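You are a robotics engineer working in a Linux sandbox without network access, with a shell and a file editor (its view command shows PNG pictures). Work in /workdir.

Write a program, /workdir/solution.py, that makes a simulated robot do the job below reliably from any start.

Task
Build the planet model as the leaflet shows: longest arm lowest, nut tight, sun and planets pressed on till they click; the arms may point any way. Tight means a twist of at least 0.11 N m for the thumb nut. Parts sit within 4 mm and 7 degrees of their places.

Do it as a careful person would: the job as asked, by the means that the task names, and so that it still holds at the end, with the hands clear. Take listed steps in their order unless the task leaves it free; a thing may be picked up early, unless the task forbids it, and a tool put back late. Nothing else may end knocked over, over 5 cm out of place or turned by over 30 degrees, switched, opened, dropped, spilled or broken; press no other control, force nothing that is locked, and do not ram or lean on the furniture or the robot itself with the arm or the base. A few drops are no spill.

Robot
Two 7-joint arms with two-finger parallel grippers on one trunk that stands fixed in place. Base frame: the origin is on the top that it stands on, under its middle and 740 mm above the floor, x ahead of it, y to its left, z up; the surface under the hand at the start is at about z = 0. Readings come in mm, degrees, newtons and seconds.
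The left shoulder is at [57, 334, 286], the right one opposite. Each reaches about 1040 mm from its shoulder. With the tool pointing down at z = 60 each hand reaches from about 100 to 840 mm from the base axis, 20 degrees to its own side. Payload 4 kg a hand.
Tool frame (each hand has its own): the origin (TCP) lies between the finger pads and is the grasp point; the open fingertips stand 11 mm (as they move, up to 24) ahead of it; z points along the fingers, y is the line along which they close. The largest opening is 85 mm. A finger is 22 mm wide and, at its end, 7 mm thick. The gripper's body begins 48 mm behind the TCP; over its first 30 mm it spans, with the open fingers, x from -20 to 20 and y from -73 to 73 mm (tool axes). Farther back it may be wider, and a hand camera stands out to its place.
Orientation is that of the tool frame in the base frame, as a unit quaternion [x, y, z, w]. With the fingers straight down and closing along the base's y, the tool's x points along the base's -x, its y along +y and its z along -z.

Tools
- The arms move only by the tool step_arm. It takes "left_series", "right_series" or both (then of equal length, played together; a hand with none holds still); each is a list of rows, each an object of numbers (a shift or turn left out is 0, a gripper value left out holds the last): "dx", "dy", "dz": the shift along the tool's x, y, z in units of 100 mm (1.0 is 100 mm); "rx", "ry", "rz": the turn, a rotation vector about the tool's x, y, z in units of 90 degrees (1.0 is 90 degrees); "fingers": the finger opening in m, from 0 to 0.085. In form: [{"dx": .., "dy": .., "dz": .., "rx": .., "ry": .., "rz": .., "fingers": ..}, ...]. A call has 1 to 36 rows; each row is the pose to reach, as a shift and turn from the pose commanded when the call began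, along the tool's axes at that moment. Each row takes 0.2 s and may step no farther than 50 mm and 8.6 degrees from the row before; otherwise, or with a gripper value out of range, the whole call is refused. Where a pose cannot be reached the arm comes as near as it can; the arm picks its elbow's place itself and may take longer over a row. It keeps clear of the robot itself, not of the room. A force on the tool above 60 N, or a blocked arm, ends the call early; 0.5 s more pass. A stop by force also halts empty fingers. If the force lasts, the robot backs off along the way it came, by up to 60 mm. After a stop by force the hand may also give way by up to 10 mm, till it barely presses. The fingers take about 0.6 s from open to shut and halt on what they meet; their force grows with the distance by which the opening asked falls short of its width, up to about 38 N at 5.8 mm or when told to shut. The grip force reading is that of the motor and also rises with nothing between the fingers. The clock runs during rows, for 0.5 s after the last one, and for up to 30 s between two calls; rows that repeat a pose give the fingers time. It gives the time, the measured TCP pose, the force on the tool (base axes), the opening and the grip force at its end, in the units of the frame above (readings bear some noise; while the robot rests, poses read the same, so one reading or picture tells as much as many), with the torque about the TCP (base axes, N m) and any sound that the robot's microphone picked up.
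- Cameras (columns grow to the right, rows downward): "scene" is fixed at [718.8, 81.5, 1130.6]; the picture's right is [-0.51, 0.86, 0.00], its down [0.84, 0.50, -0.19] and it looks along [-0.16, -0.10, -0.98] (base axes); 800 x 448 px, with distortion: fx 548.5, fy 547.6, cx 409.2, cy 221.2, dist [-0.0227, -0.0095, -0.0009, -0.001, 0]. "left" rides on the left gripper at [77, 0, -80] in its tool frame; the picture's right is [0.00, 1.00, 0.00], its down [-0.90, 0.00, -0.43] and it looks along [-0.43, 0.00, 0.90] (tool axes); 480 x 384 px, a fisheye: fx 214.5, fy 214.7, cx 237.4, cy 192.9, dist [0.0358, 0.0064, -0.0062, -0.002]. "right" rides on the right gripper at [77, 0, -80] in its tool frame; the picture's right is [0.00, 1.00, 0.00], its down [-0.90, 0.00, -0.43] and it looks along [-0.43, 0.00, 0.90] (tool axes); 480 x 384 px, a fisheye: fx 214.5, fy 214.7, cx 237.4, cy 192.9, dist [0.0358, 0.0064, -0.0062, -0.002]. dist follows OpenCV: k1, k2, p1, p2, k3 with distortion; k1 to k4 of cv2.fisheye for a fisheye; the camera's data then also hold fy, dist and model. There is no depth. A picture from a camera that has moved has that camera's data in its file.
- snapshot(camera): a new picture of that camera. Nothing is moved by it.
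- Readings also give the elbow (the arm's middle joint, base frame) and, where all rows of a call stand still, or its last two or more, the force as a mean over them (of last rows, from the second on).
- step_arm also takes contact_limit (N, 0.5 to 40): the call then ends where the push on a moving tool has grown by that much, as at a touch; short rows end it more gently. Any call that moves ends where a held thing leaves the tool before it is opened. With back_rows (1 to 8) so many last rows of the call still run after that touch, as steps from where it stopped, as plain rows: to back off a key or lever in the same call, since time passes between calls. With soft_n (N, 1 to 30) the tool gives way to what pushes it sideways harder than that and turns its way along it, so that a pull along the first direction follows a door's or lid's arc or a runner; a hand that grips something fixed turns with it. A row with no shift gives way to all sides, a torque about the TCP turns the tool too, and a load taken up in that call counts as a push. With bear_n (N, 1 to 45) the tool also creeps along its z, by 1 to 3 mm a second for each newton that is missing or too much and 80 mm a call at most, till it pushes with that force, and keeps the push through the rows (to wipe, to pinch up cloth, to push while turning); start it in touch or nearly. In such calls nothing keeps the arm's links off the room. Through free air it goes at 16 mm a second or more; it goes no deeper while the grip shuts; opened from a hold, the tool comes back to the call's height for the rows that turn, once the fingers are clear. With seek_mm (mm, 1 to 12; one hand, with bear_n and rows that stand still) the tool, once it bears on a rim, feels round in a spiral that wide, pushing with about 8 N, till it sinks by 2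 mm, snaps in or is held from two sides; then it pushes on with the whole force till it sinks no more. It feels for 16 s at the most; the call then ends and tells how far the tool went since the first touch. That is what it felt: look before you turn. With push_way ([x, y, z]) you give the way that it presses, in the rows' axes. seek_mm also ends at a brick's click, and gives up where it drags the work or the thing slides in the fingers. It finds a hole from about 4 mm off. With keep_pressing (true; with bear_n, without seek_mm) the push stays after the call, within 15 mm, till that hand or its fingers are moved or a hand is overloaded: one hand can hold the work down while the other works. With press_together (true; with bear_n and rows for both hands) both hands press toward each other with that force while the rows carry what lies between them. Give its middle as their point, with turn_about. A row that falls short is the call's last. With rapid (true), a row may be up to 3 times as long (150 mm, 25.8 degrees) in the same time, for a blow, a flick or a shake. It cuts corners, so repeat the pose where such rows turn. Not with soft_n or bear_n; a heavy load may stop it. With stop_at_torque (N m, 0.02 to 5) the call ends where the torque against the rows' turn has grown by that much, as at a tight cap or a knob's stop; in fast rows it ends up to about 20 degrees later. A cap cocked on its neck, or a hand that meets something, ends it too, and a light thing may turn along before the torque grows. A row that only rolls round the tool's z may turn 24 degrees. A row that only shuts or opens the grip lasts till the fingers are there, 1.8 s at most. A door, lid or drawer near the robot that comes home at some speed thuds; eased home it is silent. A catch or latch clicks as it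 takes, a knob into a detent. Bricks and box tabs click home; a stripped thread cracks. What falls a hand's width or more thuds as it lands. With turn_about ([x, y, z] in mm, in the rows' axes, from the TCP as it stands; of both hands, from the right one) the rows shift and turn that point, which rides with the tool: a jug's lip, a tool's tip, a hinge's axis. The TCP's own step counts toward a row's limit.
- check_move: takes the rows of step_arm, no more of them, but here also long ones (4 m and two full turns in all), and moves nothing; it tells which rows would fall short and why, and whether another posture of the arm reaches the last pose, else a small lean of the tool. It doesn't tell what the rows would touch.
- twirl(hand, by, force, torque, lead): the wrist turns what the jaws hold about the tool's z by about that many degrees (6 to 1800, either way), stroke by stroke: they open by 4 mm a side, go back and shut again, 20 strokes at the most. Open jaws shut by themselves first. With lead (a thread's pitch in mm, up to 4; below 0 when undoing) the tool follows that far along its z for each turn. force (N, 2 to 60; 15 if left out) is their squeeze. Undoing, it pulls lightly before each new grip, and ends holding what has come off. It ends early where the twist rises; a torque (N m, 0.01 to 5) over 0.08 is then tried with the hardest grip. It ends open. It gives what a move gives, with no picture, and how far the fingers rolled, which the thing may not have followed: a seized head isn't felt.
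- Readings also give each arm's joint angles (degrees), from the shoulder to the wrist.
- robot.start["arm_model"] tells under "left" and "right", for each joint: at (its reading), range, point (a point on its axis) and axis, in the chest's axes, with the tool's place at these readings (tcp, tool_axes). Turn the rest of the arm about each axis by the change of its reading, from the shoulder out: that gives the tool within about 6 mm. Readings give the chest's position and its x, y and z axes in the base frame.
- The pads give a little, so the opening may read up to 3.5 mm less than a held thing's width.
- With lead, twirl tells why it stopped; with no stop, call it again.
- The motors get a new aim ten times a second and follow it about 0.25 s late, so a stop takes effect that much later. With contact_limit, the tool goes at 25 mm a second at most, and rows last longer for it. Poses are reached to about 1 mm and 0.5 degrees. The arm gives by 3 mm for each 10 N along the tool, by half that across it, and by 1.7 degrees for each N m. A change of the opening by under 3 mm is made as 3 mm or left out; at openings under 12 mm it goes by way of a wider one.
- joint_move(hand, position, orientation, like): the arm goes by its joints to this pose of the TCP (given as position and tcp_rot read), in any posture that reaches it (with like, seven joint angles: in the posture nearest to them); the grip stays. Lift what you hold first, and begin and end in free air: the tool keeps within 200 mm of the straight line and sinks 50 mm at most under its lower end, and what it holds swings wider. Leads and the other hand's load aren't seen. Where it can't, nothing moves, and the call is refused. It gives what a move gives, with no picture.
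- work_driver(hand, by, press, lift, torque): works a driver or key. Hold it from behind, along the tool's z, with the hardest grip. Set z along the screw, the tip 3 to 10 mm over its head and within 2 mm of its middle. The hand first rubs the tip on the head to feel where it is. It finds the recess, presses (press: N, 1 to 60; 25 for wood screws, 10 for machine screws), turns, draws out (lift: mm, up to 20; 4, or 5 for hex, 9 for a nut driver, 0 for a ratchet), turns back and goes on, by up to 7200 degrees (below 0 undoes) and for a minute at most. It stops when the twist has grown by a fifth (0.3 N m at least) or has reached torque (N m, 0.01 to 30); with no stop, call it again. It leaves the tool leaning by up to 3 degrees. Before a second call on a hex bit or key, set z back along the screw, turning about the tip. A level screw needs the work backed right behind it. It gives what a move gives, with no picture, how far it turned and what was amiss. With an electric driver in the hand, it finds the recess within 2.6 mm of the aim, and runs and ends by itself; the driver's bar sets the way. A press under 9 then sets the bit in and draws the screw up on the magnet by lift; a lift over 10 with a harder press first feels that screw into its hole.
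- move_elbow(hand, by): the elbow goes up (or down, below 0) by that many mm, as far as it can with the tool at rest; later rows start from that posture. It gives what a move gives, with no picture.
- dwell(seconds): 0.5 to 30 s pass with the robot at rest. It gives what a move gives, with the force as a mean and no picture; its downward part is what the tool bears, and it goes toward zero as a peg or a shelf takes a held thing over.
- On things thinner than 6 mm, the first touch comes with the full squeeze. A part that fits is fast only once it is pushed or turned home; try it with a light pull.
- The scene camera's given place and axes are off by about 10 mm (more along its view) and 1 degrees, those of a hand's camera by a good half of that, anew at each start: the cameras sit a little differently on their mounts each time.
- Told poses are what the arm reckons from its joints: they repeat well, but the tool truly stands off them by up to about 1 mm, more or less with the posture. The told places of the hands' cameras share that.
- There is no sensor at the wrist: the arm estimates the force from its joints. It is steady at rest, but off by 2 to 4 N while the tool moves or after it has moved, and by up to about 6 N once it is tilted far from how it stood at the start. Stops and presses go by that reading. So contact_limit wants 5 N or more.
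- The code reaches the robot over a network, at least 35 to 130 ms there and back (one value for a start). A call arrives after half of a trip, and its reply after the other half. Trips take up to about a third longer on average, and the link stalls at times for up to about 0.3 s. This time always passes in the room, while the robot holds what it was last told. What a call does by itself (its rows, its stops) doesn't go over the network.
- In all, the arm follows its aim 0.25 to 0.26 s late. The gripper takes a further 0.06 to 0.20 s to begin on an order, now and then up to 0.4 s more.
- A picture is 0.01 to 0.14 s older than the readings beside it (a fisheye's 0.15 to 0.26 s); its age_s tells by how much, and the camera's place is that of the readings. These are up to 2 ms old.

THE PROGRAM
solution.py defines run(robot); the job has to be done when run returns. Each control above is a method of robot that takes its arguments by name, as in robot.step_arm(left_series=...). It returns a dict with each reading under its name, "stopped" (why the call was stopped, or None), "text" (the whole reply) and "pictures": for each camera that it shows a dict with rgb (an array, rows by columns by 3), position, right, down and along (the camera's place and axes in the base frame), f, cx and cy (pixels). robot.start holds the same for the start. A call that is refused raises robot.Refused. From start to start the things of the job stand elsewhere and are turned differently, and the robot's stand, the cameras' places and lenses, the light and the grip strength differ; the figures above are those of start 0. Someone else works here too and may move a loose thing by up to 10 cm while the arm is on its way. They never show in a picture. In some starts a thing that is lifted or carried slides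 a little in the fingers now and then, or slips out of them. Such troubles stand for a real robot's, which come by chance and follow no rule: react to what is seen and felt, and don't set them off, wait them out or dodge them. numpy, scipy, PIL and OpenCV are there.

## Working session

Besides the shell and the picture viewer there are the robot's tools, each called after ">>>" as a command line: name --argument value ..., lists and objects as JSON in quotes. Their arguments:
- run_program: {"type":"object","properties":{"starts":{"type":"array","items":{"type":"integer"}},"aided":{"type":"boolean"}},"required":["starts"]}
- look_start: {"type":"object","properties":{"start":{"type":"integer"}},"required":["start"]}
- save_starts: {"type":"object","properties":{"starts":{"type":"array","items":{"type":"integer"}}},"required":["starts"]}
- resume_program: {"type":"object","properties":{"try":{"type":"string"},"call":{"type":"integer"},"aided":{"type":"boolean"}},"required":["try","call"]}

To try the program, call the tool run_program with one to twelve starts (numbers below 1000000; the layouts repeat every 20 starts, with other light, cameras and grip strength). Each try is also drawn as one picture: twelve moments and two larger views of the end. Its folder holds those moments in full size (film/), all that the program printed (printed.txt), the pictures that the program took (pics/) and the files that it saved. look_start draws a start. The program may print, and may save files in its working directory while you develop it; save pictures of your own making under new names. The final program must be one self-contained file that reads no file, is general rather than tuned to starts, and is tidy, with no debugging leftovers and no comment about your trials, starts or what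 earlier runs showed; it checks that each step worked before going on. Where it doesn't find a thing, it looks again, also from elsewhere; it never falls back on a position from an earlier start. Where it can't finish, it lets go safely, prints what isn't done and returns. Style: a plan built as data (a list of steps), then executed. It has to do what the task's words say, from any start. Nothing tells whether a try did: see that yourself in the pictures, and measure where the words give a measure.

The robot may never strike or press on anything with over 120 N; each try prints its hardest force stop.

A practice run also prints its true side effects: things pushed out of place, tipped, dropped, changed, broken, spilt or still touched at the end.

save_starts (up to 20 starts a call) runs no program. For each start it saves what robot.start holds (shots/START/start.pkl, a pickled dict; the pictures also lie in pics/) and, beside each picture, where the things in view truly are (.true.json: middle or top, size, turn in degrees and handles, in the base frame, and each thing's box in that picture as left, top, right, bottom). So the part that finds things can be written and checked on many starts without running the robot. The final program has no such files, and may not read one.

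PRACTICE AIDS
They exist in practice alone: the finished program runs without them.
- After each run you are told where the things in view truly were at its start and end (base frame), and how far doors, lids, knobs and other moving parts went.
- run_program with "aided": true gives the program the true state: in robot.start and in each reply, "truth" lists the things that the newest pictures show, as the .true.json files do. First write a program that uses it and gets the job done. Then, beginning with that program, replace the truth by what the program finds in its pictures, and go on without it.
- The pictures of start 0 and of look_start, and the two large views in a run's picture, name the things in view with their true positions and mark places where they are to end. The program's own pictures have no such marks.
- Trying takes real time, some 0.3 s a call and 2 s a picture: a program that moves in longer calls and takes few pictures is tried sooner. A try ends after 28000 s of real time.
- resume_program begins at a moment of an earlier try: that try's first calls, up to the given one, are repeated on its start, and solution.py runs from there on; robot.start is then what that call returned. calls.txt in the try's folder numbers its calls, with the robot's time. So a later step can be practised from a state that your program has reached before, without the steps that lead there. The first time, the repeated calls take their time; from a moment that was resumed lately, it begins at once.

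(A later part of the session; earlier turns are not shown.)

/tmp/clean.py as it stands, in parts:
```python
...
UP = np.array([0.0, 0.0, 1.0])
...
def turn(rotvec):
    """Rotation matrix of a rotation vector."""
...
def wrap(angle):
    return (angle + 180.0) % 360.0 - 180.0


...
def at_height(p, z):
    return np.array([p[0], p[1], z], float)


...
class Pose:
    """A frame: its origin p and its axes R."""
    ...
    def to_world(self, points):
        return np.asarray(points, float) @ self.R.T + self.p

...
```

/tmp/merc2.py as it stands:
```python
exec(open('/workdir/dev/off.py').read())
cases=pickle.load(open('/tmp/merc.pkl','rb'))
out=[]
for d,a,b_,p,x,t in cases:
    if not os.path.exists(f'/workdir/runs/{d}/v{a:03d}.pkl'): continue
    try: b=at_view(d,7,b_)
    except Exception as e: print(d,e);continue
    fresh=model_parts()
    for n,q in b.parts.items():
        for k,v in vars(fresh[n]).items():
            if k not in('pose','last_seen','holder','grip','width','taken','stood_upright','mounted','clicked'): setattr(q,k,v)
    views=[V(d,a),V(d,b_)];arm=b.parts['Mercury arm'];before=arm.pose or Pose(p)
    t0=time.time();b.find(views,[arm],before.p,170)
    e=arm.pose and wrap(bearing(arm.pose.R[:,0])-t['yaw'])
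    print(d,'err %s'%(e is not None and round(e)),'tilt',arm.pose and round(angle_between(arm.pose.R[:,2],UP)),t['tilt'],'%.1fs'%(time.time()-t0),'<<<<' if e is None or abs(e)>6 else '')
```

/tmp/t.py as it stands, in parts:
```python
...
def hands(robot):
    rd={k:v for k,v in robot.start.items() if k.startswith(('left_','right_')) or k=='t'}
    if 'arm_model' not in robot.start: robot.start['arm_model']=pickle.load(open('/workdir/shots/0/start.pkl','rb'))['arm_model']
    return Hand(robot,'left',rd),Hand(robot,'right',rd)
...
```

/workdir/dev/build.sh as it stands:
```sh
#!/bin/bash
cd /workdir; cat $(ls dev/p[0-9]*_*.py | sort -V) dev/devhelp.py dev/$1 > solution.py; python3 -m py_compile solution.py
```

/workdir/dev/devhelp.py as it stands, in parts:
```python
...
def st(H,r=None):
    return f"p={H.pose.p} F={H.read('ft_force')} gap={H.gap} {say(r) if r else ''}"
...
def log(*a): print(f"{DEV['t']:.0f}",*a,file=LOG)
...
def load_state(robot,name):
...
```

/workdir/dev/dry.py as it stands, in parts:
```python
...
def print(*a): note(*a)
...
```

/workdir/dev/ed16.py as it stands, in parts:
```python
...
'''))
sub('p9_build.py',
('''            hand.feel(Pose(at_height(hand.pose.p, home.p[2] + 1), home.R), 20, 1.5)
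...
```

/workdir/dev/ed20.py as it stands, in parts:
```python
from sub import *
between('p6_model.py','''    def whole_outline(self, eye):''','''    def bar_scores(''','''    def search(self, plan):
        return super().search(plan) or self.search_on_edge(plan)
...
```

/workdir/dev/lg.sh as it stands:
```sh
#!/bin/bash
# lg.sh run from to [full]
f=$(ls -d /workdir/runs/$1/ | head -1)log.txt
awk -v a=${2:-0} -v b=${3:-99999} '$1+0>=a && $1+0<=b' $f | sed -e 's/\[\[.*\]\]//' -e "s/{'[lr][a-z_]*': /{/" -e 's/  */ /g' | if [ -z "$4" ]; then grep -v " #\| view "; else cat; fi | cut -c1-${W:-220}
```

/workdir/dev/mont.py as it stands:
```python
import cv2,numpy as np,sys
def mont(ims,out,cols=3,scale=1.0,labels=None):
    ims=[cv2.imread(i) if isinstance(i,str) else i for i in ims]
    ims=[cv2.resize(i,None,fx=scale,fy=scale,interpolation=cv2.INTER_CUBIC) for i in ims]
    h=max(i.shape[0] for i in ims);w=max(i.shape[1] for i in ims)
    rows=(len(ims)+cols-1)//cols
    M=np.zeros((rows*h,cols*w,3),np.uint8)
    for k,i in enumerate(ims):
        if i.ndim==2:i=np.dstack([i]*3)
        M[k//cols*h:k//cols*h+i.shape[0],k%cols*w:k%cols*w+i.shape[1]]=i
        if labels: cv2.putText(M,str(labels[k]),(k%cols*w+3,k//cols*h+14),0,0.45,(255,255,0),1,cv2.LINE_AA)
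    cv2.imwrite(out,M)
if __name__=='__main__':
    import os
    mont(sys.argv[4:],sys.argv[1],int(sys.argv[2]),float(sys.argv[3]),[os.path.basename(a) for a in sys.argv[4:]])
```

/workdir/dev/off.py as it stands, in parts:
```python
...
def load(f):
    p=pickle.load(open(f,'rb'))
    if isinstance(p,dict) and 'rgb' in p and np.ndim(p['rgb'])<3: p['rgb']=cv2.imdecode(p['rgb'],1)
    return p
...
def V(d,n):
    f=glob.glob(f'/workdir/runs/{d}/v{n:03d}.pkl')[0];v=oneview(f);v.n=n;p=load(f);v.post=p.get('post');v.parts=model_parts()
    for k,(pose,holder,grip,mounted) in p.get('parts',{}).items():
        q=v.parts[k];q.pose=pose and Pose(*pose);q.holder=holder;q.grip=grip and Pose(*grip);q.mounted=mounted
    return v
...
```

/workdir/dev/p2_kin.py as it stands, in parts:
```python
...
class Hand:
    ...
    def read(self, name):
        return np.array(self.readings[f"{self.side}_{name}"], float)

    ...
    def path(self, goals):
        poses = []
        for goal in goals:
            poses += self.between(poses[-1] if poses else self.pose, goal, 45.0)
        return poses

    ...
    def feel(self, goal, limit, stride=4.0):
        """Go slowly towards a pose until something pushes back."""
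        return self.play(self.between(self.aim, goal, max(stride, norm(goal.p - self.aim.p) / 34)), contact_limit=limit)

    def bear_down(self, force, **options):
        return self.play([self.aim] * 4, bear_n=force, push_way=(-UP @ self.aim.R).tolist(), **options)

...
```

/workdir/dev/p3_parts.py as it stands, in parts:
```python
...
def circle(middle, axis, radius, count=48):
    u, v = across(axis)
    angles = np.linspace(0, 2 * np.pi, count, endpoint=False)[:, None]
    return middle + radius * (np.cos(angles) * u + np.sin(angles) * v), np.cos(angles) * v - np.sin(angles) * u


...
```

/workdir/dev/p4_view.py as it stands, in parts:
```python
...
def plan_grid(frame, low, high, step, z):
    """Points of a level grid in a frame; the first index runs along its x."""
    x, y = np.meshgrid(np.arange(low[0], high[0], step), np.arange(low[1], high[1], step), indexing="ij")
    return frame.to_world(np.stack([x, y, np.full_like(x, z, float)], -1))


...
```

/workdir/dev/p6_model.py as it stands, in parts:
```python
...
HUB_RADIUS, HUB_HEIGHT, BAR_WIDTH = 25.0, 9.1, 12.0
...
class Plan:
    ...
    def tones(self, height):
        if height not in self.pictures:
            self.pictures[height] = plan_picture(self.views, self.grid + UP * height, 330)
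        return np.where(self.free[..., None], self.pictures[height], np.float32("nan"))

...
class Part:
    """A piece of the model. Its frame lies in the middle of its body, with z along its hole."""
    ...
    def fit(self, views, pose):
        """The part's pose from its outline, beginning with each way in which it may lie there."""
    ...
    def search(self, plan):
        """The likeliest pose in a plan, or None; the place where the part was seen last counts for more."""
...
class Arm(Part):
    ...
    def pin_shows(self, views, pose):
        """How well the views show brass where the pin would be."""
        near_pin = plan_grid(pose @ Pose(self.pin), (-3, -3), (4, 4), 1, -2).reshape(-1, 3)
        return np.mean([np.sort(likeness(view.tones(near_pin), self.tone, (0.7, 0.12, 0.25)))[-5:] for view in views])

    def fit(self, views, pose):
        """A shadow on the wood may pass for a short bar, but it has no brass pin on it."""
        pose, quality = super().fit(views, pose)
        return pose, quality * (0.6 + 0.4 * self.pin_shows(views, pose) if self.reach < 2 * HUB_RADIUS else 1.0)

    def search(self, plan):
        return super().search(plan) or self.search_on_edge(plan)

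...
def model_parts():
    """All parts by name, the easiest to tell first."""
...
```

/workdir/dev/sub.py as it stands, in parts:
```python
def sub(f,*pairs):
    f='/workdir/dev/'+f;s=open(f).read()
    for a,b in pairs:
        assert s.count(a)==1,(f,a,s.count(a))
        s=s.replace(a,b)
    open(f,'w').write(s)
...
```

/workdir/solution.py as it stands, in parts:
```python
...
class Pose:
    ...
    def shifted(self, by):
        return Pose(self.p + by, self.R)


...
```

```bash
cd /workdir/dev; cat > /tmp/merc3.py <<'EOF'
exec(open('/workdir/dev/off.py').read())
cases=pickle.load(open('/tmp/merc.pkl','rb'))
def pin2(arm,views,pose):
    near=plan_grid(pose @ Pose(arm.pin), (-3, -3), (4, 4), 1, -2).reshape(-1, 3)
    r=[]
    for v in views:
        t=v.tones(near);ring=v.tones(circle(pose.to_world(arm.pin-2*UP),UP,5,16)[0])
        r.append(np.nanmedian(ring[:,2])-np.sort(t[:,2])[:5].mean())
    return np.mean(r)
for d,a,b_,p,x,t in cases:
    views=[V(d,a),V(d,b_)];arm=model_parts()['Mercury arm']
    pose,q=Part.fit(arm,views,Pose(p,turn(UP*t['yaw'])))
    angs=np.arange(0,360,3);P=[Pose(pose.p,pose.R@turn(UP*an)) for an in angs];far=np.abs(wrap(angs))>20
    s1=np.array([arm.pin_shows(views,z) for z in P]);s2=np.array([pin2(arm,views,z) for z in P])
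    print(d,'q%.2f'%q,'pin %.2f wrong %.2f med %.2f'%(s1[0],s1[far].max(),np.median(s1[far])),'| pin2 %.2f wrong %.2f'%(s2[0],np.nanmax(s2[far])), np.nanmean([v.tones(pose.to_world(np.array([[29.,0,2.5],[29,3,2.5],[29,-3,2.5]]))) for v in views],(0,1)).round(2))
EOF
OMP_NUM_THREADS=1 python3 /tmp/merc3.py
```

```text
031_start2 q0.82 pin 0.99 wrong 0.30 med 0.00 | pin2 0.38 wrong 0.16 [-0.41  0.31 -0.2 ]
031_start3 q0.82 pin 0.98 wrong 0.35 med 0.28 | pin2 0.55 wrong 0.16 [-0.48  0.31 -0.2 ]
031_start8 q0.80 pin 0.97 wrong 0.27 med 0.02 | pin2 0.71 wrong 0.17 [-0.42  0.29 -0.18]
032_start0 q0.82 pin 0.97 wrong 0.46 med 0.27 | pin2 0.49 wrong 0.51 [-0.59  0.31 -0.21]
032_start1 q0.81 pin 0.96 wrong 0.28 med 0.00 | pin2 0.65 wrong 0.14 [-0.42  0.32 -0.2 ]
032_start13 q0.84 pin 0.99 wrong 0.31 med 0.00 | pin2 0.59 wrong 0.15 [-0.38  0.29 -0.18]
032_start14 q0.81 pin 0.99 wrong 0.35 med 0.28 | pin2 0.60 wrong 0.26 [-0.65  0.32 -0.34]
032_start18 q0.85 pin 0.99 wrong 0.30 med 0.17 | pin2 0.57 wrong 0.18 [-0.57  0.32 -0.23]
032_start2 q0.83 pin 0.99 wrong 0.30 med 0.00 | pin2 0.43 wrong 0.15 [-0.44  0.32 -0.21]
032_start3 q0.78 pin 0.99 wrong 0.33 med 0.28 | pin2 0.63 wrong 0.16 [-0.41  0.3  -0.2 ]
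032_start8 q0.81 pin 0.98 wrong 0.26 med 0.01 | pin2 0.78 wrong 0.16 [-0.49  0.3  -0.2 ]
032_start9 q0.79 pin 0.99 wrong 0.45 med 0.26 | pin2 0.55 wrong 0.41 [-0.58  0.32 -0.24]
033_start102 q0.85 pin 0.98 wrong 0.30 med 0.00 | pin2 0.44 wrong 0.14 [-0.47  0.29 -0.18]
033_start104 q0.87 pin 0.98 wrong 0.42 med 0.27 | pin2 0.68 wrong 0.45 [-0.53  0.32 -0.23]
033_start106 q0.79 pin 0.98 wrong 0.29 med 0.21 | pin2 0.49 wrong 0.14 [-0.66  0.33 -0.24]
033_start107 q0.83 pin 0.99 wrong 0.53 med 0.26 | pin2 0.49 wrong 0.53 [-0.56  0.32 -0.24]
033_start110 q0.84 pin 0.98 wrong 0.27 med 0.00 | pin2 0.70 wrong 0.26 [-0.48  0.3  -0.18]
033_start112 q0.78 pin 0.98 wrong 0.34 med 0.23 | pin2 0.56 wrong 0.45 [-0.74  0.33 -0.23]
033_start113 q0.86 pin 0.98 wrong 0.30 med 0.00 | pin2 0.58 wrong 0.14 [-0.49  0.28 -0.17]
033_start115 q0.81 pin 0.99 wrong 0.24 med 0.00 | pin2 0.51 wrong 0.24 [-0.45  0.3  -0.18]
033_start117 q0.81 pin 0.98 wrong 0.25 med 0.00 | pin2 0.52 wrong 0.15 [-0.47  0.32 -0.22]
033_start118 q0.83 pin 0.98 wrong 0.32 med 0.19 | pin2 0.54 wrong 0.15 [-0.65  0.33 -0.23]
033_start119 q0.83 pin 0.98 wrong 0.27 med 0.00 | pin2 0.66 wrong 0.14 [-0.4   0.29 -0.19]
035_start120 q0.88 pin 0.98 wrong 0.27 med 0.18 | pin2 0.52 wrong 0.23 [-0.55  0.32 -0.22]
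035_start121 q0.83 pin 0.98 wrong 0.28 med 0.00 | pin2 0.70 wrong 0.14 [-0.35  0.32 -0.21]
035_start123 q0.80 pin 0.98 wrong 0.31 med 0.26 | pin2 0.59 wrong 0.15 [-0.53  0.32 -0.23]
035_start125 q0.85 pin 0.98 wrong 0.24 med 0.00 | pin2 0.49 wrong 0.24 [-0.49  0.28 -0.17]
035_start128 q0.79 pin 0.98 wrong 0.27 med 0.01 | pin2 0.65 wrong 0.14 [-0.41  0.3  -0.18]
035_start129 q0.80 pin 0.94 wrong 0.41 med 0.28 | pin2 0.59 wrong 0.42 [-0.76  0.34 -0.27]
035_start131 q0.78 pin 0.98 wrong 0.31 med 0.28 | pin2 0.55 wrong 0.15 [-0.44  0.31 -0.21]
035_start134 q0.74 pin 0.99 wrong 0.37 med 0.29 | pin2 0.59 wrong 0.30 [-0.59  0.35 -0.26]
035_start136 q0.81 pin 0.99 wrong 0.26 med 0.00 | pin2 0.50 wrong 0.17 [-0.47  0.3  -0.18]
035_start138 q0.84 pin 0.99 wrong 0.27 med 0.17 | pin2 0.46 wrong 0.16 [-0.56  0.32 -0.23]
037_start122 q0.79 pin 1.00 wrong 0.30 med 0.00 | pin2 0.60 wrong 0.17 [-0.35  0.31 -0.2 ]
037_start124 q0.82 pin 0.99 wrong 0.46 med 0.30 | pin2 0.57 wrong 0.44 [-0.61  0.32 -0.24]
037_start126 q0.76 pin 0.99 wrong 0.35 med 0.21 | pin2 0.43 wrong 0.15 [-0.61  0.32 -0.22]
037_start127 q0.82 pin 0.98 wrong 0.50 med 0.27 | pin2 0.53 wrong 0.52 [-0.55  0.34 -0.26]
037_start130 q0.84 pin 0.99 wrong 0.22 med 0.00 | pin2 0.46 wrong 0.21 [-0.46  0.31 -0.19]
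037_start132 q0.71 pin 0.97 wrong 0.36 med 0.25 | pin2 0.61 wrong 0.25 [-0.68  0.33 -0.22]
037_start133 q0.86 pin 0.98 wrong 0.30 med 0.00 | pin2 0.53 wrong 0.13 [-0.35  0.3  -0.19]
037_start135 q0.83 pin 0.99 wrong 0.25 med 0.00 | pin2 0.50 wrong 0.26 [-0.44  0.29 -0.17]
037_start137 q0.82 pin 0.97 wrong 0.26 med 0.00 | pin2 0.56 wrong 0.16 [-0.51  0.33 -0.23]
037_start139 q0.83 pin 0.97 wrong 0.29 med 0.00 | pin2 0.56 wrong 0.13 [-0.4   0.3  -0.19]
039_start140 q0.87 pin 0.98 wrong 0.31 med 0.19 | pin2 0.61 wrong 0.23 [-0.55  0.32 -0.23]
039_start141 q0.83 pin 0.94 wrong 0.25 med 0.00 | pin2 0.69 wrong 0.13 [-0.46  0.32 -0.21]
039_start143 q0.76 pin 0.98 wrong 0.33 med 0.27 | pin2 0.52 wrong 0.14 [-0.5   0.32 -0.22]
039_start144 q0.82 pin 0.98 wrong 0.42 med 0.34 | pin2 0.62 wrong 0.50 [-0.63  0.36 -0.31]
039_start145 q0.83 pin 0.99 wrong 0.24 med 0.00 | pin2 0.49 wrong 0.21 [-0.51  0.27 -0.17]
039_start146 q0.85 pin 0.98 wrong 0.31 med 0.22 | pin2 0.73 wrong 0.21 [-0.57  0.33 -0.24]
039_start148 q0.83 pin 0.97 wrong 0.25 med 0.00 | pin2 0.64 wrong 0.15 [-0.47  0.3  -0.17]
039_start149 q0.81 pin 0.99 wrong 0.43 med 0.28 | pin2 0.45 wrong 0.42 [-0.56  0.34 -0.26]
039_start152 q0.82 pin 0.97 wrong 0.45 med 0.32 | pin2 0.66 wrong 0.44 [-0.72  0.33 -0.36]
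039_start157 q0.77 pin 0.96 wrong 0.27 med 0.00 | pin2 0.62 wrong 0.13 [-0.43  0.32 -0.2 ]
```

```bash
cd /workdir/dev; cat sub.py; cat > ed21.py <<'EOF'
from sub import *
sub('p6_model.py','''        pose, quality = super().fit(views, pose)
        return pose, quality * (0.6 + 0.4 * self.pin_shows(views, pose) if self.reach < 2 * HUB_RADIUS else 1.0)
''','''        fits = [super().fit(views, pose)]
        if self.reach > 2 * HUB_RADIUS:
            return fits[0]
        if self.pin_shows(views, fits[0][0]) < 0.8:
            spun = (fits[0][0] @ Pose(np.zeros(3), turn(UP * angle)) for angle in range(0, 360, 4))
            fits.append(super().fit(views, max(spun, key=lambda guess: self.pin_shows(views, guess))))
        fits = [(fitted, quality * (0.6 + 0.4 * self.pin_shows(views, fitted))) for fitted, quality in fits]
        return max(fits, key=lambda fit: fit[1])
''')
EOF
python3 ed21.py; (OMP_NUM_THREADS=1 python3 /tmp/merc2.py | awk '{printf "%s:%s(%s) ", $1,$3,$7} END{print ""}') & (OMP_NUM_THREADS=1 timeout 500 python3 /tmp/stock.py '039*' 2>&1 | tail -30); wait
```

```text
def sub(f,*pairs):
    f='/workdir/dev/'+f;s=open(f).read()
    for a,b in pairs:
        assert s.count(a)==1,(f,a,s.count(a))
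        s=s.replace(a,b)
    open(f,'w').write(s)
def between(f,a,b,new):
    f='/workdir/dev/'+f;s=open(f).read();assert s.count(a)==1,(f,a,s.count(a));i=s.index(a);j=s.index(b,i+1) if b else len(s)
    open(f,'w').write(s[:i]+new+s[j:])
031_start2:0(0.2s) 031_start3:-1(0.2s) 031_start8:0(0.2s) 032_start0:0(1.3s) 032_start1:0(0.6s) 032_start13:2(0.5s) 032_start14:-1(0.5s) 032_start18:0(0.3s) 032_start2:0(0.2s) 032_start3:-1(0.5s) 032_start8:0(0.3s) 032_start9:1(0.3s) 033_start102:0(0.2s) 033_start104:0(0.4s) 033_start106:7(1.5s) 033_start107:0(0.3s) 033_start110:0(0.5s) 033_start112:0(0.3s) 033_start113:2(0.5s) 033_start115:0(0.2s) 033_start117:0(0.4s) 033_start118:0(0.9s) 033_start119:-3(0.3s) 035_start120:0(0.3s) 035_start121:0(0.3s) 035_start123:-1(0.3s) 035_start125:1(0.3s) 035_start128:-1(0.2s) 035_start129:1(0.6s) 035_start131:-1(0.5s) 035_start134:-1(0.5s) 035_start136:1(0.3s) 035_start138:0(0.6s) 037_start122:1(0.2s) 037_start124:5(0.3s) 037_start126:0(1.1s) 037_start127:-7(0.5s) 037_start130:1(0.5s) 037_start132:0(0.4s) 037_start133:1(0.2s) 037_start135:-1(0.2s) 037_start137:0(0.2s) 037_start139:1(0.2s) 039_start140:0(0.2s) 039_start141:0(0.2s) 039_start143:-1(0.4s) 039_start144:-4(0.3s) 039_start145:-79(0.3s) 039_start146:0(0.3s) 039_start148:1(0.2s) 039_start149:0(0.3s) 039_start152:-1(0.5s) 039_start157:1(0.3s) 
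039_start140 ['collar e7 a0'] 27s
039_start141 [] 26s
039_start143 [] 22s
039_start144 [] 22s
039_start145 [] 26s
039_start146 [] 23s
039_start148 [] 20s
039_start149 [] 24s
039_start152 ['Jupiter arm e9 a0'] 25s
039_start157 [] 22sTraceback (most recent call last):
  File "/workdir/dev/ed21.py", line 2, in <module>
    sub('p6_model.py','''        pose, quality = super().fit(views, pose)
    ~~~^^^^^^^^^^^^^^^^^^^^^^^^^^^^^^^^^^^^^^^^^^^^^^^^^^^^^^^^^^^^^^^^^^
            return pose, quality * (0.6 + 0.4 * self.pin_shows(views, pose) if self.reach < 2 * HUB_RADIUS else 1.0)
            ^^^^^^^^^^^^^^^^^^^^^^^^^^^^^^^^^^^^^^^^^^^^^^^^^^^^^^^^^^^^^^^^^^^^^^^^^^^^^^^^^^^^^^^^^^^^^^^^^^^^^^^^
    ...<7 lines>...
            return max(fits, key=lambda fit: fit[1])
            ^^^^^^^^^^^^^^^^^^^^^^^^^^^^^^^^^^^^^^^^
    ''')
    ^^^^
  File "/workdir/dev/sub.py", line 3, in sub
    for a,b in pairs:
        ^^^
ValueError: too many values to unpack (expected 2)
```

```bash
cd /workdir/dev; ./lg.sh 039_start146 1715 1760 f | cut -c1-260 | tail -32; ./lg.sh 039_start140 0 9999 f | grep -n "STEP 16\|STEP 17\|STEP 18\|STEP 19"
```

```text
1729 keys {'the left tool went since the first touch': '[7.2, -2.0, -8.0]'}
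1729 #1175 l step_ {4, 'bear_n': 9, 'push_wa': 3, 'seek_mm': 3} p=[ 535.7 -170.8 125.43] F=[-3.2 9.9 7.8] gap=20.8 ['the left tool went since the first touch: [7.2, -2.0, -8.0]'] [ 52 66 25 30 -22 88 -150] dr37 wall241
1730 #1176 l step_ {2} p=[ 534.7 -170.6 126.53] F=[-3.7 9.7 6.6] gap=20.8 [] [ 52 66 25 30 -22 88 -150] dr36 wall242
1731 #1177 l step_ {2} p=[ 534.6 -170.1 127.43] F=[-4.3 10.1 5.6] gap=20.8 [] [ 52 66 25 29 -22 88 -150] dr37 wall242
1732 #1178 l step_ {2} p=[ 534.4 -169.9 128.63] F=[-4.8 10.3 4.8] gap=20.8 [] [ 52 66 25 29 -22 89 -150] dr37 wall242
1733 #1179 l step_ {2} p=[ 534.2 -169.5 129.13] F=[-4.6 10.2 4.1] gap=20.8 [] [ 52 66 25 29 -22 89 -150] dr36 wall242
1734 #1180 l step_ {2} p=[ 534.1 -169.7 129.23] F=[-5.1 10.8 4. ] gap=20.8 [] [ 52 66 25 29 -22 89 -150] dr36 wall242
1735 #1181 l step_ {2} p=[ 534. -169.8 130.23] F=[-4.3 9.3 3.2] gap=20.8 [] [ 52 66 25 29 -22 89 -150] dr36 wall242
1737 #1182 l step_ {7, 'contact': 20} p=[ 528.4 -169.7 136.33] F=[-1.1 4.3 -0.5] gap=20.8 [] [ 53 63 25 36 -22 84 -149] dr43 wall228
1738 #1183 l step_ {3, 'contact': 20} p=[ 528.3 -168.2 138.53] F=[-0.3 0.2 -0.1] gap=20.8 [] [ 54 62 25 37 -22 84 -149] dr45 wall226
1739 #1184 l step_ {2, 'contact': 20} p=[ 528. -168.4 138.93] F=[ 1.5 -2.7 0.7] gap=20.8 [] [ 53 62 25 36 -22 84 -149] dr43 wall227
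1740 #1185 l step_ {2, 'contact': 20} p=[ 527.5 -167.3 138.33] F=[ 2.3 -5.1 2.1] gap=20.8 [] [ 53 62 25 36 -22 85 -149] dr43 wall229
1741 #1186 l step_ {2, 'contact': 20} p=[ 527.8 -167.2 137.53] F=[ 2.5 -5.2 3.3] gap=20.8 [] [ 53 63 25 35 -22 85 -149] dr43 wall229
1742 #1187 l step_ {1} p=[ 526.6 -164.8 156.83] F=[0. 1. 1.] gap=20.8 [] [ 53 62 25 32 -22 89 -150] dr39 wall231
1743 #1188 l step_ {2} p=[ 528.3 -166.3 159.73] F=[ 0.3 1.2 -0.4] gap=20.8 [] [ 53 62 25 32 -22 88 -150] dr40 wall230
1743 > set_down Neptune
1743 = choose_grasp Neptune -> [9.38 right <[ 404.8 -199.6 33.6] tilt180@0 x@-27> 20.60] (0.7s)
1746 #1189 l move_ {'by': 200} p=[ 527.7 -167.3 159.93] F=[-0.5 1.2 0.5] gap=20.8 ['left hand out of reach, approached as far as the arm can: row 1'] [ 50 62 11 32 -9 88 -154] dr17 wall247
1747 #1190 l step_ {4} p=[ 508.6 -175. 154.43] F=[-0.5 1.4 -0.1] gap=20.8 [] [ 50 60 7 36 -6 84 -128] dr12 wall240
1749 #1191 l step_ {5} p=[ 482.1 -184.8 147.33] F=[1.2 0.8 1.8] gap=20.8 [] [ 51 58 1 42 0 81 -96] dr2 wall232
1751 #1192 l step_ {5} p=[ 455.3 -192.1 141.43] F=[-0.4 1.3 0.7] gap=20.8 [] [ 51 56 -6 47 5 77 -64] dr13 wall231
1752 #1193 l step_ {4} p=[ 433.6 -196.3 136.93] F=[0.7 1.1 1.8] gap=20.8 [] [ 50 55 -12 51 10 75 -39] dr27 wall231
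1754 #1194 l step_ {4} p=[ 410.5 -198.7 130.83] F=[-0.1 0.6 0.8] gap=20.8 [] [ 49 55 -20 55 17 73 -15] dr47 wall239
1755 #1195 l step_ {3} p=[ 404.7 -199.1 47.83] F=[-1.4 1.4 2. ] gap=20.8 [] [ 48 60 -20 61 19 62 -11] dr54 wall249
1755 #1196 l step_ {1} p=[ 404.6 -199.9 38.43] F=[-0.8 0.9 2.1] gap=20.8 [] [ 49 60 -19 61 19 61 -11] dr53 wall249
1757 #1197 l step_ {4, 'contact': 6} p=[ 404.6 -199. 33.63] F=[-0.9 1.3 3.1] gap=20.8 [] [ 49 61 -19 62 19 61 -11] dr54 wall250
1758 #1198 l step_ {4} p=[ 404.6 -199. 33.63] F=[-0.8 1.4 2.3] gap=24.3 [] [ 49 61 -19 62 19 61 -11] dr54 wall250
1759 #1199 l step_ {1} p=[ 404.6 -199. 33.63] F=[-0.7 1.4 2.3] gap=36.5 [] [ 49 61 -19 62 19 61 -11] dr54 wall250
1760 #1200 l step_ {1} p=[ 405. -198.7 78.03] F=[0.8 0.3 2.1] gap=36.5 [] [ 48 57 -20 60 18 65 -10] dr52 wall244
1760 = set_down Neptune -> None <[ 404.8 -199.2 18.4] tilt0@124 x@3> (0.9s)
1760 > measure_arms 
1087:1343 STEP 16 press Saturn on after call 839
1207:1478 STEP 17 press Uranus on after call 937
1288:1562 STEP 18 press Neptune on after call 1001
1421:1715 STEP 19 press the sun on after call 1112
```

```bash
cd /workdir/dev; sed -i "s/^sub('p6_model.py','''/sub('p6_model.py',('''/; s/^''')$/'''))/" ed21.py; python3 ed21.py; (OMP_NUM_THREADS=1 python3 /tmp/merc2.py | awk '{printf "%s:%s(%s) ", substr($1,10),$3,$7} END{print ""}') & (OMP_NUM_THREADS=1 timeout 500 python3 /tmp/stock.py '039*' 2>&1 | tail -30); wait
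```

```text
2:0(0.2s) 3:-1(0.2s) 8:0(0.2s) 0:0(0.6s) 1:0(0.2s) 13:2(0.2s) 14:-1(0.3s) 18:-1(0.5s) 2:0(0.2s) 3:-1(0.3s) 8:0(0.3s) 9:1(0.4s) 102:0(0.2s) 104:0(0.3s) 106:-1(1.3s) 107:0(0.3s) 110:0(0.9s) 112:0(0.3s) 113:2(0.3s) 115:0(0.2s) 117:0(0.2s) 118:0(0.8s) 119:-3(0.4s) 120:0(0.2s) 121:0(0.3s) 123:-1(0.5s) 125:1(0.4s) 128:-1(0.2s) 129:1(0.6s) 131:-1(0.4s) 134:-1(0.4s) 136:1(0.2s) 138:-1(0.9s) 122:1(0.2s) 124:5(0.4s) 126:0(0.5s) 127:-7(0.3s) 130:1(0.2s) 132:0(0.5s) 133:1(0.4s) 135:-1(0.2s) 137:0(0.3s) 139:1(0.2s) 140:0(0.2s) 141:0(0.3s) 143:-1(0.4s) 144:-4(0.9s) 145:0(0.7s) 146:0(0.3s) 148:1(0.2s) 149:0(0.3s) 152:-1(0.4s) 157:1(0.3s) 
039_start140 ['collar e7 a0'] 26s
039_start141 [] 24s
039_start143 [] 20s
039_start144 [] 24s
039_start145 [] 24s
039_start146 [] 25s
039_start148 [] 22s
039_start149 [] 26s
039_start152 ['Jupiter arm e9 a0'] 21s
039_start157 [] 23s
```

```bash
cd /workdir/dev; cat > /tmp/thr.py <<'EOF'
import re,glob,os
tot=0
for d in sorted(glob.glob('/workdir/runs/03[1-9]_start*')):
    if not os.path.exists(d+'/log.txt'): continue
    L=open(d+'/log.txt').read().split('\n');cur=None
    for l in L:
        if '> thread_on' in l: cur=[l.split('thread_on')[1].strip()];gz=None;tot+=1
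        elif cur:
            m=re.search(r'fit_in_hand.*<\[(.*?)\] tilt(\d+)',l)
            if m: g=[float(x) for x in m[1].split()];tl=int(m[2])
            m=re.search(r'#(\d+) . step_ (\{.*?\}) p=\[(.*?)\]',l)
            if m and ('contact' in m[2] or 'bear_n' in m[2]): cur.append(('#'+m[1] if len(cur)==1 else '')+('S' if 'seek' in m[2] else ' ')+'%.0f'%float(m[3].split()[2]))
            if '= thread_on' in l or 'set_down' in l or 'PRINT' in l:
                if len(cur)>2: print(os.path.basename(d),*cur,'grip',g,tl,'OK' if '= thread_on' in l else 'FAIL')
                cur=None
print(tot)
EOF
python3 /tmp/thr.py
```

```text
031_start2 Mercury arm #549 134  112 grip [-0.3, -0.0, 16.5] 179 OK
031_start4 Uranus arm #186 150  61 grip [49.0, -0.1, 20.2] 178 OK
031_start4 Mars arm #339 127  89 grip [48.1, 0.0, 21.5] 178 OK
031_start8 Venus arm #317 163 S107 grip [0.6, -0.1, 19.0] 171 OK
032_start0 Neptune arm #136 53  53  52  53 grip [47.2, 0.3, 20.8] 177 OK
032_start0 Mercury arm #388 116  116  116  116 grip [-0.6, 0.1, 17.2] 171 OK
032_start0 nut #460 163 S145 grip [-0.8, -0.0, 18.2] 177 OK
032_start14 Saturn arm #238 137  70 grip [46.2, 0.0, 20.8] 178 OK
032_start14 Jupiter arm #268 124  79 grip [47.0, -0.1, 20.4] 177 OK
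032_start14 Earth arm #368 162 S96 grip [46.5, 0.0, 19.6] 178 OK
032_start14 nut #536 166 S146 grip [0.3, 0.0, 20.9] 177 OK
032_start16 Saturn arm #289 71  71  70 grip [46.8, -0.0, 24.4] 173 OK
032_start18 Jupiter arm #243 164 S83  80 grip [47.1, 0.3, 21.0] 179 OK
032_start19 Neptune arm #155 55  55  54 grip [46.8, -0.2, 24.7] 175 OK
032_start2 Venus arm #419 117  104 grip [0.0, -0.1, 17.8] 179 OK
032_start2 collar #489 158  157  157  157 grip [-3.9, -0.0, 20.5] 159 FAIL
032_start2 collar #503 155  154  154  154 grip [-3.9, -0.1, 20.5] 157 FAIL
032_start2 collar #520 153  153  153  153 grip [-3.6, -0.1, 20.2] 151 FAIL
032_start2 collar #536 154  154  154  154 grip [-3.6, -0.1, 20.2] 149 FAIL
032_start2 collar #550 155  155  154  154 grip [-3.6, -0.1, 20.2] 148 FAIL
032_start2 collar #567 154  154  154  154 grip [-3.6, -0.1, 20.1] 148 FAIL
032_start5 Neptune arm #195 54  54  54  52 grip [47.5, -0.1, 21.1] 178 OK
032_start8 Mars arm #321 161 S88  88  87  87 grip [47.1, -0.0, 20.9] 176 OK
032_start8 collar #535 164 S125 grip [0.1, 0.0, 19.4] 179 OK
032_start8 nut #567 162  145 grip [-0.0, -0.0, 19.0] 178 OK
032_start9 Mercury arm #462 115  114 grip [-0.5, 0.2, 16.8] 170 OK
033_start104 Neptune arm #152 87  52 grip [47.4, -0.0, 20.6] 177 OK
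033_start106 Uranus arm #246 163 S83  62 grip [45.6, 0.1, 20.7] 178 OK
033_start106 Saturn arm #281 135  124  124  124 grip [46.9, -0.1, 20.3] 177 FAIL
033_start106 Saturn arm #319 136  69 grip [47.0, 0.0, 20.5] 178 OK
033_start106 nut #578 164 S147 grip [-0.8, 0.0, 20.0] 168 OK
033_start107 Neptune arm #142 75  55  54 grip [45.4, 0.0, 33.1] 162 OK
033_start107 Saturn arm #263 136  71 grip [46.8, 0.0, 20.8] 177 OK
033_start107 Earth arm #357 136  97 grip [46.8, 0.0, 20.2] 178 OK
033_start107 nut #490 166 S147 grip [0.1, -0.0, 20.4] 169 OK
033_start112 Uranus arm #180 129  128  128  128 grip [62.6, -0.7, 54.1] 156 FAIL
033_start112 Earth arm #372 138  100 grip [47.4, -0.5, 20.7] 177 OK
033_start112 nut #518 170 S163  164  164  163 grip [-3.9, -0.0, 24.2] 175 OK
033_start113 nut #609 166 S148 grip [0.4, -0.0, 21.1] 174 OK
033_start115 Uranus arm #193 129  128  128  128 grip [56.2, -0.3, 64.3] 147 FAIL
033_start117 Venus arm #320 160 S104 grip [0.4, 0.0, 17.3] 179 OK
033_start119 Mercury arm #359 161 S114 grip [-0.0, 0.1, 17.4] 179 OK
033_start119 nut #421 167 S147 grip [0.1, -0.0, 22.0] 173 OK
035_start120 Venus arm #390 161 S105 grip [-0.2, -0.2, 16.6] 179 OK
035_start120 nut #504 165 S145 grip [-0.2, -0.0, 18.7] 177 OK
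035_start121 Mars arm #327 120  89 grip [-0.5, 0.0, 21.7] 155 OK
035_start123 nut #467 164 S146 grip [-0.2, 0.0, 18.5] 176 OK
035_start134 Mars arm #351 113  88 grip [-0.7, -0.1, 22.0] 152 OK
037_start124 Neptune arm #122 139  137  133  132 grip [53.9, 0.2, 35.0] 169 FAIL
037_start124 Earth arm #490 162 S97 grip [0.3, -0.0, 19.3] 167 OK
037_start130 Neptune arm #123 136  55 grip [45.8, 0.5, 33.0] 169 FAIL
037_start130 Uranus arm #167 130  129  128  122 grip [66.3, -0.0, 41.2] 165 FAIL
037_start132 Saturn arm #192 129  128  122  121 grip [69.9, -0.1, 21.2] 173 FAIL
037_start132 Venus arm #372 136  105 grip [0.7, -0.1, 17.8] 180 OK
037_start133 nut #446 163  146 grip [0.1, 0.0, 19.1] 178 OK
037_start135 nut #513 164 S146 grip [0.3, -0.0, 19.2] 178 OK
037_start139 Mars arm #294 162 S87 grip [47.0, 0.2, 20.6] 177 OK
037_start139 Earth arm #328 161 S96 grip [46.5, 0.1, 20.7] 177 OK
039_start140 collar #442 150  136 grip [-3.0, -0.0, 19.2] 136 OK
039_start140 nut #486 164 S146 grip [-0.2, -0.0, 18.8] 178 OK
039_start141 Mars arm #345 103  90 grip [-0.2, -0.0, 21.9] 154 OK
039_start143 nut #453 164 S145 grip [0.3, -0.0, 18.9] 176 OK
039_start144 Uranus arm #181 149  136  61 grip [46.6, -0.0, 20.8] 178 OK
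039_start144 Saturn arm #270 136  135  71 grip [46.8, 0.1, 20.6] 178 OK
039_start144 Mars arm #344 135  88 grip [47.2, 0.2, 20.9] 177 OK
039_start146 Neptune arm #150 140  54 grip [46.0, -0.2, 33.1] 167 OK
039_start146 Mars arm #353 141  138  89 grip [0.0, 0.6, 23.1] 153 OK
039_start148 Earth arm #301 136  135  135  134 grip [46.4, 0.2, 20.2] 178 FAIL
039_start148 collar #501 164 S125 grip [-0.5, 0.0, 18.6] 180 OK
039_start148 nut #536 164 S145 grip [0.0, -0.0, 18.1] 176 OK
039_start152 Uranus arm #179 145  144  144  144 grip [62.2, 0.7, 54.0] 155 FAIL
039_start152 Uranus arm #214 134  133  124  124 grip [46.4, 0.1, 20.3] 177 FAIL
039_start152 Uranus arm #251 135  61 grip [46.8, 0.2, 20.4] 177 OK
039_start152 Saturn arm #291 163 S83  68 grip [70.4, 0.2, 20.5] 179 OK
039_start152 Mars arm #355 162 S87 grip [46.8, 0.0, 20.7] 177 OK
039_start152 Earth arm #393 163 S97 grip [46.6, 0.3, 20.6] 178 OK
039_start152 nut #543 164 S145 grip [-1.7, 0.0, 18.6] 177 OK
039_start157 Mars arm #253 136  88 grip [46.4, 0.1, 20.5] 178 OK
039_start157 nut #422 163 S145 grip [-0.6, -0.1, 18.4] 179 OK
567
```

```bash
cd /workdir/dev; cat > e11.py <<'EOF'
def resume(robot):
    DEV['t0']=robot.start['t']
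    d,k,side,goalz=json.load(open('/workdir/dev/resume.json'))
    b=load_state(robot,f'/workdir/runs/{d}/state{k}.pkl')
    for h in b.hands: h.readings.update({n:v for n,v in robot.start.items() if n in h.readings})
    for h in b.hands: h.aim=h.pose
    h=b.hands[side]
    print(st(h))
    for _ in range(3):
        if h.pose.p[2]>goalz+6:
            r=h.bear_down(6,seek_mm=2);print('seek',st(h,r))
        if h.pose.p[2]>goalz+4:
            r=h.feel(Pose(at_height(h.pose.p,goalz-2.5),h.pose.R),9);print('feel',st(h,r))
EOF
./build.sh e11.py; echo '["039_start148",5,0,98]' > resume.json; sed -n 299,303p ../runs/039_start148/calls.txt
```

```text
299 416.9 s step_arm
300 417.8 s step_arm
301 420.3 s step_arm
302 421.4 s step_arm
303 422.5 s step_arm
```

>>> resume_program --try "039_start148" --call 301

```text
start 148: the program ran to its end; ended at 425 s after 1 calls; force stops 0; side effects: earth arm is still touched; picture: runs/040_start148/film.png
truly, at the start (base frame, mm): planet model base middle [480.0, -20.0, 74.0], turned 90.0 degrees; planet arm middle [379.0, -285.0, 52.0], turned 90.0 degrees; planet arm middle [437.0, -251.0, 47.0], turned -90.0 degrees; planet arm middle [426.0, -475.0, 35.0], turned -165.0 degrees; planet arm middle [566.0, -205.0, 38.0], turned -10.0 degrees; planet arm middle [579.0, -289.0, 34.0], turned 177.0 degrees; planet arm middle [379.0, 142.0, 29.0], turned 90.0 degrees; planet arm middle [314.0, 277.0, 21.0], turned -139.0 degrees; planet arm middle [613.0, -49.0, 20.0], turned 92.0 degrees; brass collar middle [543.0, 200.0, 14.0], turned 37.0 degrees; model neptune ball middle [421.0, 250.0, 18.0], turned 165.0 degrees; model uranus ball middle [532.0, 315.0, 18.0], turned 156.0 degrees; model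 saturn ball middle [418.0, 336.0, 20.0], turned 124.0 degrees; model jupiter ball middle [474.0, 365.0, 23.0], turned 89.0 degrees; model mars ball middle [433.0, 135.0, 15.0], turned -87.0 degrees; model earth ball middle [331.0, -49.0, 9.0], turned 24.0 degrees
truly, at the end (base frame, mm): planet model base middle [480.0, -20.0, 74.0], turned 90.0 degrees; planet arm middle [414.0, -85.0, 72.0], turned -136.0 degrees; planet arm middle [450.0, -95.0, 76.0], turned -112.0 degrees; planet arm middle [419.0, 2.0, 81.0], turned 160.0 degrees; planet arm middle [489.0, -68.0, 85.0], turned -79.0 degrees; planet arm middle [458.0, -49.0, 90.0], turned -128.0 degrees; planet arm middle [465.0, 3.0, 94.0], turned 124.0 degrees; planet arm middle [314.0, 277.0, 21.0], turned -139.0 degrees; planet arm middle [613.0, -49.0, 20.0], turned 92.0 degrees; brass collar middle [543.0, 200.0, 14.0], turned 37.0 degrees; model neptune ball middle [421.0, 250.0, 18.0], turned 165.0 degrees; model uranus ball middle [532.0, 315.0, 18.0], turned 156.0 degrees; model saturn ball middle [418.0, 336.0, 20.0], turned 124.0 degrees; model jupiter ball middle [474.0, 365.0, 23.0], turned 89.0 degrees; model mars ball middle [433.0, 135.0, 15.0], turned -87.0 degrees; model earth ball middle [331.0, -49.0, 9.0], turned 24.0 degrees
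0 p=[454.1   18.7  136.17] F=[-0.1  2.2  0.3] gap=11.9 
426 seek p=[453.6   19.    97.77] F=[0.8 1.4 2.9] gap=11.9 ['the left tool went since the first touch: [-0.2, 0.3, -38.3]', 'stopped in row 4 (left hand): it sank and bears again, or is held from two sides; the commanded pose']
426 end 1 calls 0 views
```

```bash
cd /workdir/dev; echo '["039_start152",1,1,63.5]' > resume.json
```

```text
(no output)
```

>>> resume_program --try "039_start152" --call 179

```text
start 152: the program ran to its end; ended at 305 s after 6 calls; force stops 0; side effects: uranus arm is still touched; picture: runs/041_start152/film.png
truly, at the start (base frame, mm): planet model base middle [480.0, 80.0, 74.0], turned 90.0 degrees; planet arm middle [379.0, -185.0, 52.0], turned 90.0 degrees; planet arm middle [437.0, -151.0, 47.0], turned -90.0 degrees; planet arm middle [495.0, -213.0, 43.0], turned 90.0 degrees; planet arm middle [621.0, -222.0, 48.0], turned -157.0 degrees; planet arm middle [614.0, -380.0, 26.0], turned -24.0 degrees; planet arm middle [379.0, 242.0, 29.0], turned 90.0 degrees; planet arm middle [290.0, 301.0, 17.0], turned -4.0 degrees; planet arm middle [647.0, -64.0, 22.0], turned 170.0 degrees; brass collar middle [525.0, 282.0, 14.0], turned -88.0 degrees; model neptune ball middle [449.0, 360.0, 18.0], turned 150.0 degrees; model uranus ball middle [639.0, 262.0, 18.0], turned -32.0 degrees; model saturn ball middle [239.0, 400.0, 12.0], turned 1.0 degrees; model jupiter ball middle [605.0, 318.0, 23.0], turned 147.0 degrees; model mars ball middle [372.0, 455.0, 15.0], turned 90.0 degrees; model earth ball middle [430.0, 210.0, 17.0], turned -163.0 degrees
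truly, at the end (base frame, mm): planet model base middle [480.0, 80.0, 74.0], turned 90.0 degrees; planet arm middle [515.0, -6.0, 72.0], turned -68.0 degrees; planet arm middle [443.0, 1.0, 153.0], turned -115.0 degrees; planet arm middle [495.0, -213.0, 43.0], turned 90.0 degrees; planet arm middle [621.0, -223.0, 48.0], turned -156.0 degrees; planet arm middle [614.0, -380.0, 26.0], turned -24.0 degrees; planet arm middle [379.0, 242.0, 29.0], turned 90.0 degrees; planet arm middle [290.0, 301.0, 17.0], turned -4.0 degrees; planet arm middle [647.0, -64.0, 22.0], turned 170.0 degrees; brass collar middle [525.0, 282.0, 14.0], turned -88.0 degrees; model neptune ball middle [449.0, 360.0, 18.0], turned 150.0 degrees; model uranus ball middle [639.0, 262.0, 18.0], turned -32.0 degrees; model saturn ball middle [239.0, 400.0, 12.0], turned 1.0 degrees; model jupiter ball middle [605.0, 318.0, 23.0], turned 147.0 degrees; model mars ball middle [372.0, 455.0, 15.0], turned 90.0 degrees; model earth ball middle [430.0, 210.0, 17.0], turned -163.0 degrees
0 p=[455.5    4.5  145.01] F=[0.5 0.3 2.7] gap=12.1 
268 seek p=[456.6    4.   143.51] F=[-2.4  0.5  4.8] gap=12.1 ['the right tool went since the first touch: [0.8, -0.2, -1.4]']
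269 feel p=[456.6    4.1  143.71] F=[-0.2  0.8  3. ] gap=12.1 ['stopped in row 3 (right hand): the force on the tool changed by as much as was asked; the commanded ']
286 seek p=[450.6    5.8  142.41] F=[-2.4 -2.9  4.6] gap=12.1 ['the right tool went since the first touch: [-6.4, 1.7, -0.9]']
287 feel p=[450.3    6.   141.91] F=[-1.4  0.6  0.9] gap=12.1 ['stopped in row 3 (right hand): the force on the tool changed by as much as was asked; the commanded ']
304 seek p=[446.1    7.1  141.71] F=[-1.   5.9  0.5] gap=12.1 ['the right tool went since the first touch: [-4.1, 1.1, -0.6]']
305 feel p=[446.4    7.   141.51] F=[-0.7  4.2 -0.8] gap=12.1 ['stopped in row 3 (right hand): the force on the tool changed by as much as was asked; the commanded ']
305 end 6 calls 0 views
```

>>> resume_program --try "039_start152" --call 214

```text
start 152: the program ran to its end; ended at 299 s after 1 calls; force stops 0; side effects: uranus arm is still touched; picture: runs/042_start152/film.png
truly, at the start (base frame, mm): planet model base middle [480.0, 80.0, 74.0], turned 90.0 degrees; planet arm middle [379.0, -185.0, 52.0], turned 90.0 degrees; planet arm middle [437.0, -151.0, 47.0], turned -90.0 degrees; planet arm middle [495.0, -213.0, 43.0], turned 90.0 degrees; planet arm middle [621.0, -222.0, 48.0], turned -157.0 degrees; planet arm middle [614.0, -380.0, 26.0], turned -24.0 degrees; planet arm middle [379.0, 242.0, 29.0], turned 90.0 degrees; planet arm middle [290.0, 301.0, 17.0], turned -4.0 degrees; planet arm middle [647.0, -64.0, 22.0], turned 170.0 degrees; brass collar middle [525.0, 282.0, 14.0], turned -88.0 degrees; model neptune ball middle [449.0, 360.0, 18.0], turned 150.0 degrees; model uranus ball middle [639.0, 262.0, 18.0], turned -32.0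 degrees; model saturn ball middle [239.0, 400.0, 12.0], turned 1.0 degrees; model jupiter ball middle [605.0, 318.0, 23.0], turned 147.0 degrees; model mars ball middle [372.0, 455.0, 15.0], turned 90.0 degrees; model earth ball middle [430.0, 210.0, 17.0], turned -163.0 degrees
truly, at the end (base frame, mm): planet model base middle [480.0, 80.0, 74.0], turned 90.0 degrees; planet arm middle [515.0, -6.0, 72.0], turned -68.0 degrees; planet arm middle [444.0, 4.0, 72.0], turned -115.0 degrees; planet arm middle [495.0, -213.0, 43.0], turned 90.0 degrees; planet arm middle [621.0, -223.0, 48.0], turned -156.0 degrees; planet arm middle [614.0, -380.0, 26.0], turned -24.0 degrees; planet arm middle [379.0, 242.0, 29.0], turned 90.0 degrees; planet arm middle [290.0, 301.0, 17.0], turned -4.0 degrees; planet arm middle [647.0, -64.0, 22.0], turned 170.0 degrees; brass collar middle [525.0, 282.0, 14.0], turned -88.0 degrees; model neptune ball middle [449.0, 360.0, 18.0], turned 150.0 degrees; model uranus ball middle [639.0, 262.0, 18.0], turned -32.0 degrees; model saturn ball middle [239.0, 400.0, 12.0], turned 1.0 degrees; model jupiter ball middle [605.0, 318.0, 23.0], turned 147.0 degrees; model mars ball middle [372.0, 455.0, 15.0], turned 90.0 degrees; model earth ball middle [430.0, 210.0, 17.0], turned -163.0 degrees
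0 p=[459.1   37.2  134.61] F=[-0.2 -1.   0.2] gap=12.1 
299 seek p=[459.5   36.7   60.51] F=[-0.2 -1.2  1.7] gap=12.1 ['the right tool went since the first touch: [-0.1, -0.3, -73.7]', 'stopped in row 4 (right hand): it sank and bears again, or is held from two sides; the commanded pos']
299 end 1 calls 0 views
```

```bash
cd /workdir/dev; cat > ed22.py <<'EOF'
from sub import *
sub('p9_build.py',('''        for _ in range(3):
            height = (hand.pose @ part.grip).p[2]
            if goal.p[2] + 4 < height < over - 2:
                hand.feel(hand.pose.shifted(UP * (goal.p[2] - 2.5 - height)), 9)
''','''        for feel_round in (False, True, False):
            height = (hand.pose @ part.grip).p[2]
            if not goal.p[2] + 4 < height < over - 2:
                break
            if feel_round:
                hand.bear_down(6, seek_mm=2)
            else:
                hand.feel(hand.pose.shifted(UP * (goal.p[2] - 2.5 - height)), 9)
'''))
EOF
python3 ed22.py; OMP_NUM_THREADS=1 timeout 550 python3 dry.py 3 2>&1 | tail -3; ./build.sh e0.py; cp ../solution.py old/solution_043.py
```

```text
3 OK t1645 cpu46 {'Mercury': 4} j6=13(Uranus arm) miss=0(end) wall=86(Neptune) arms=131(Uranus)
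```

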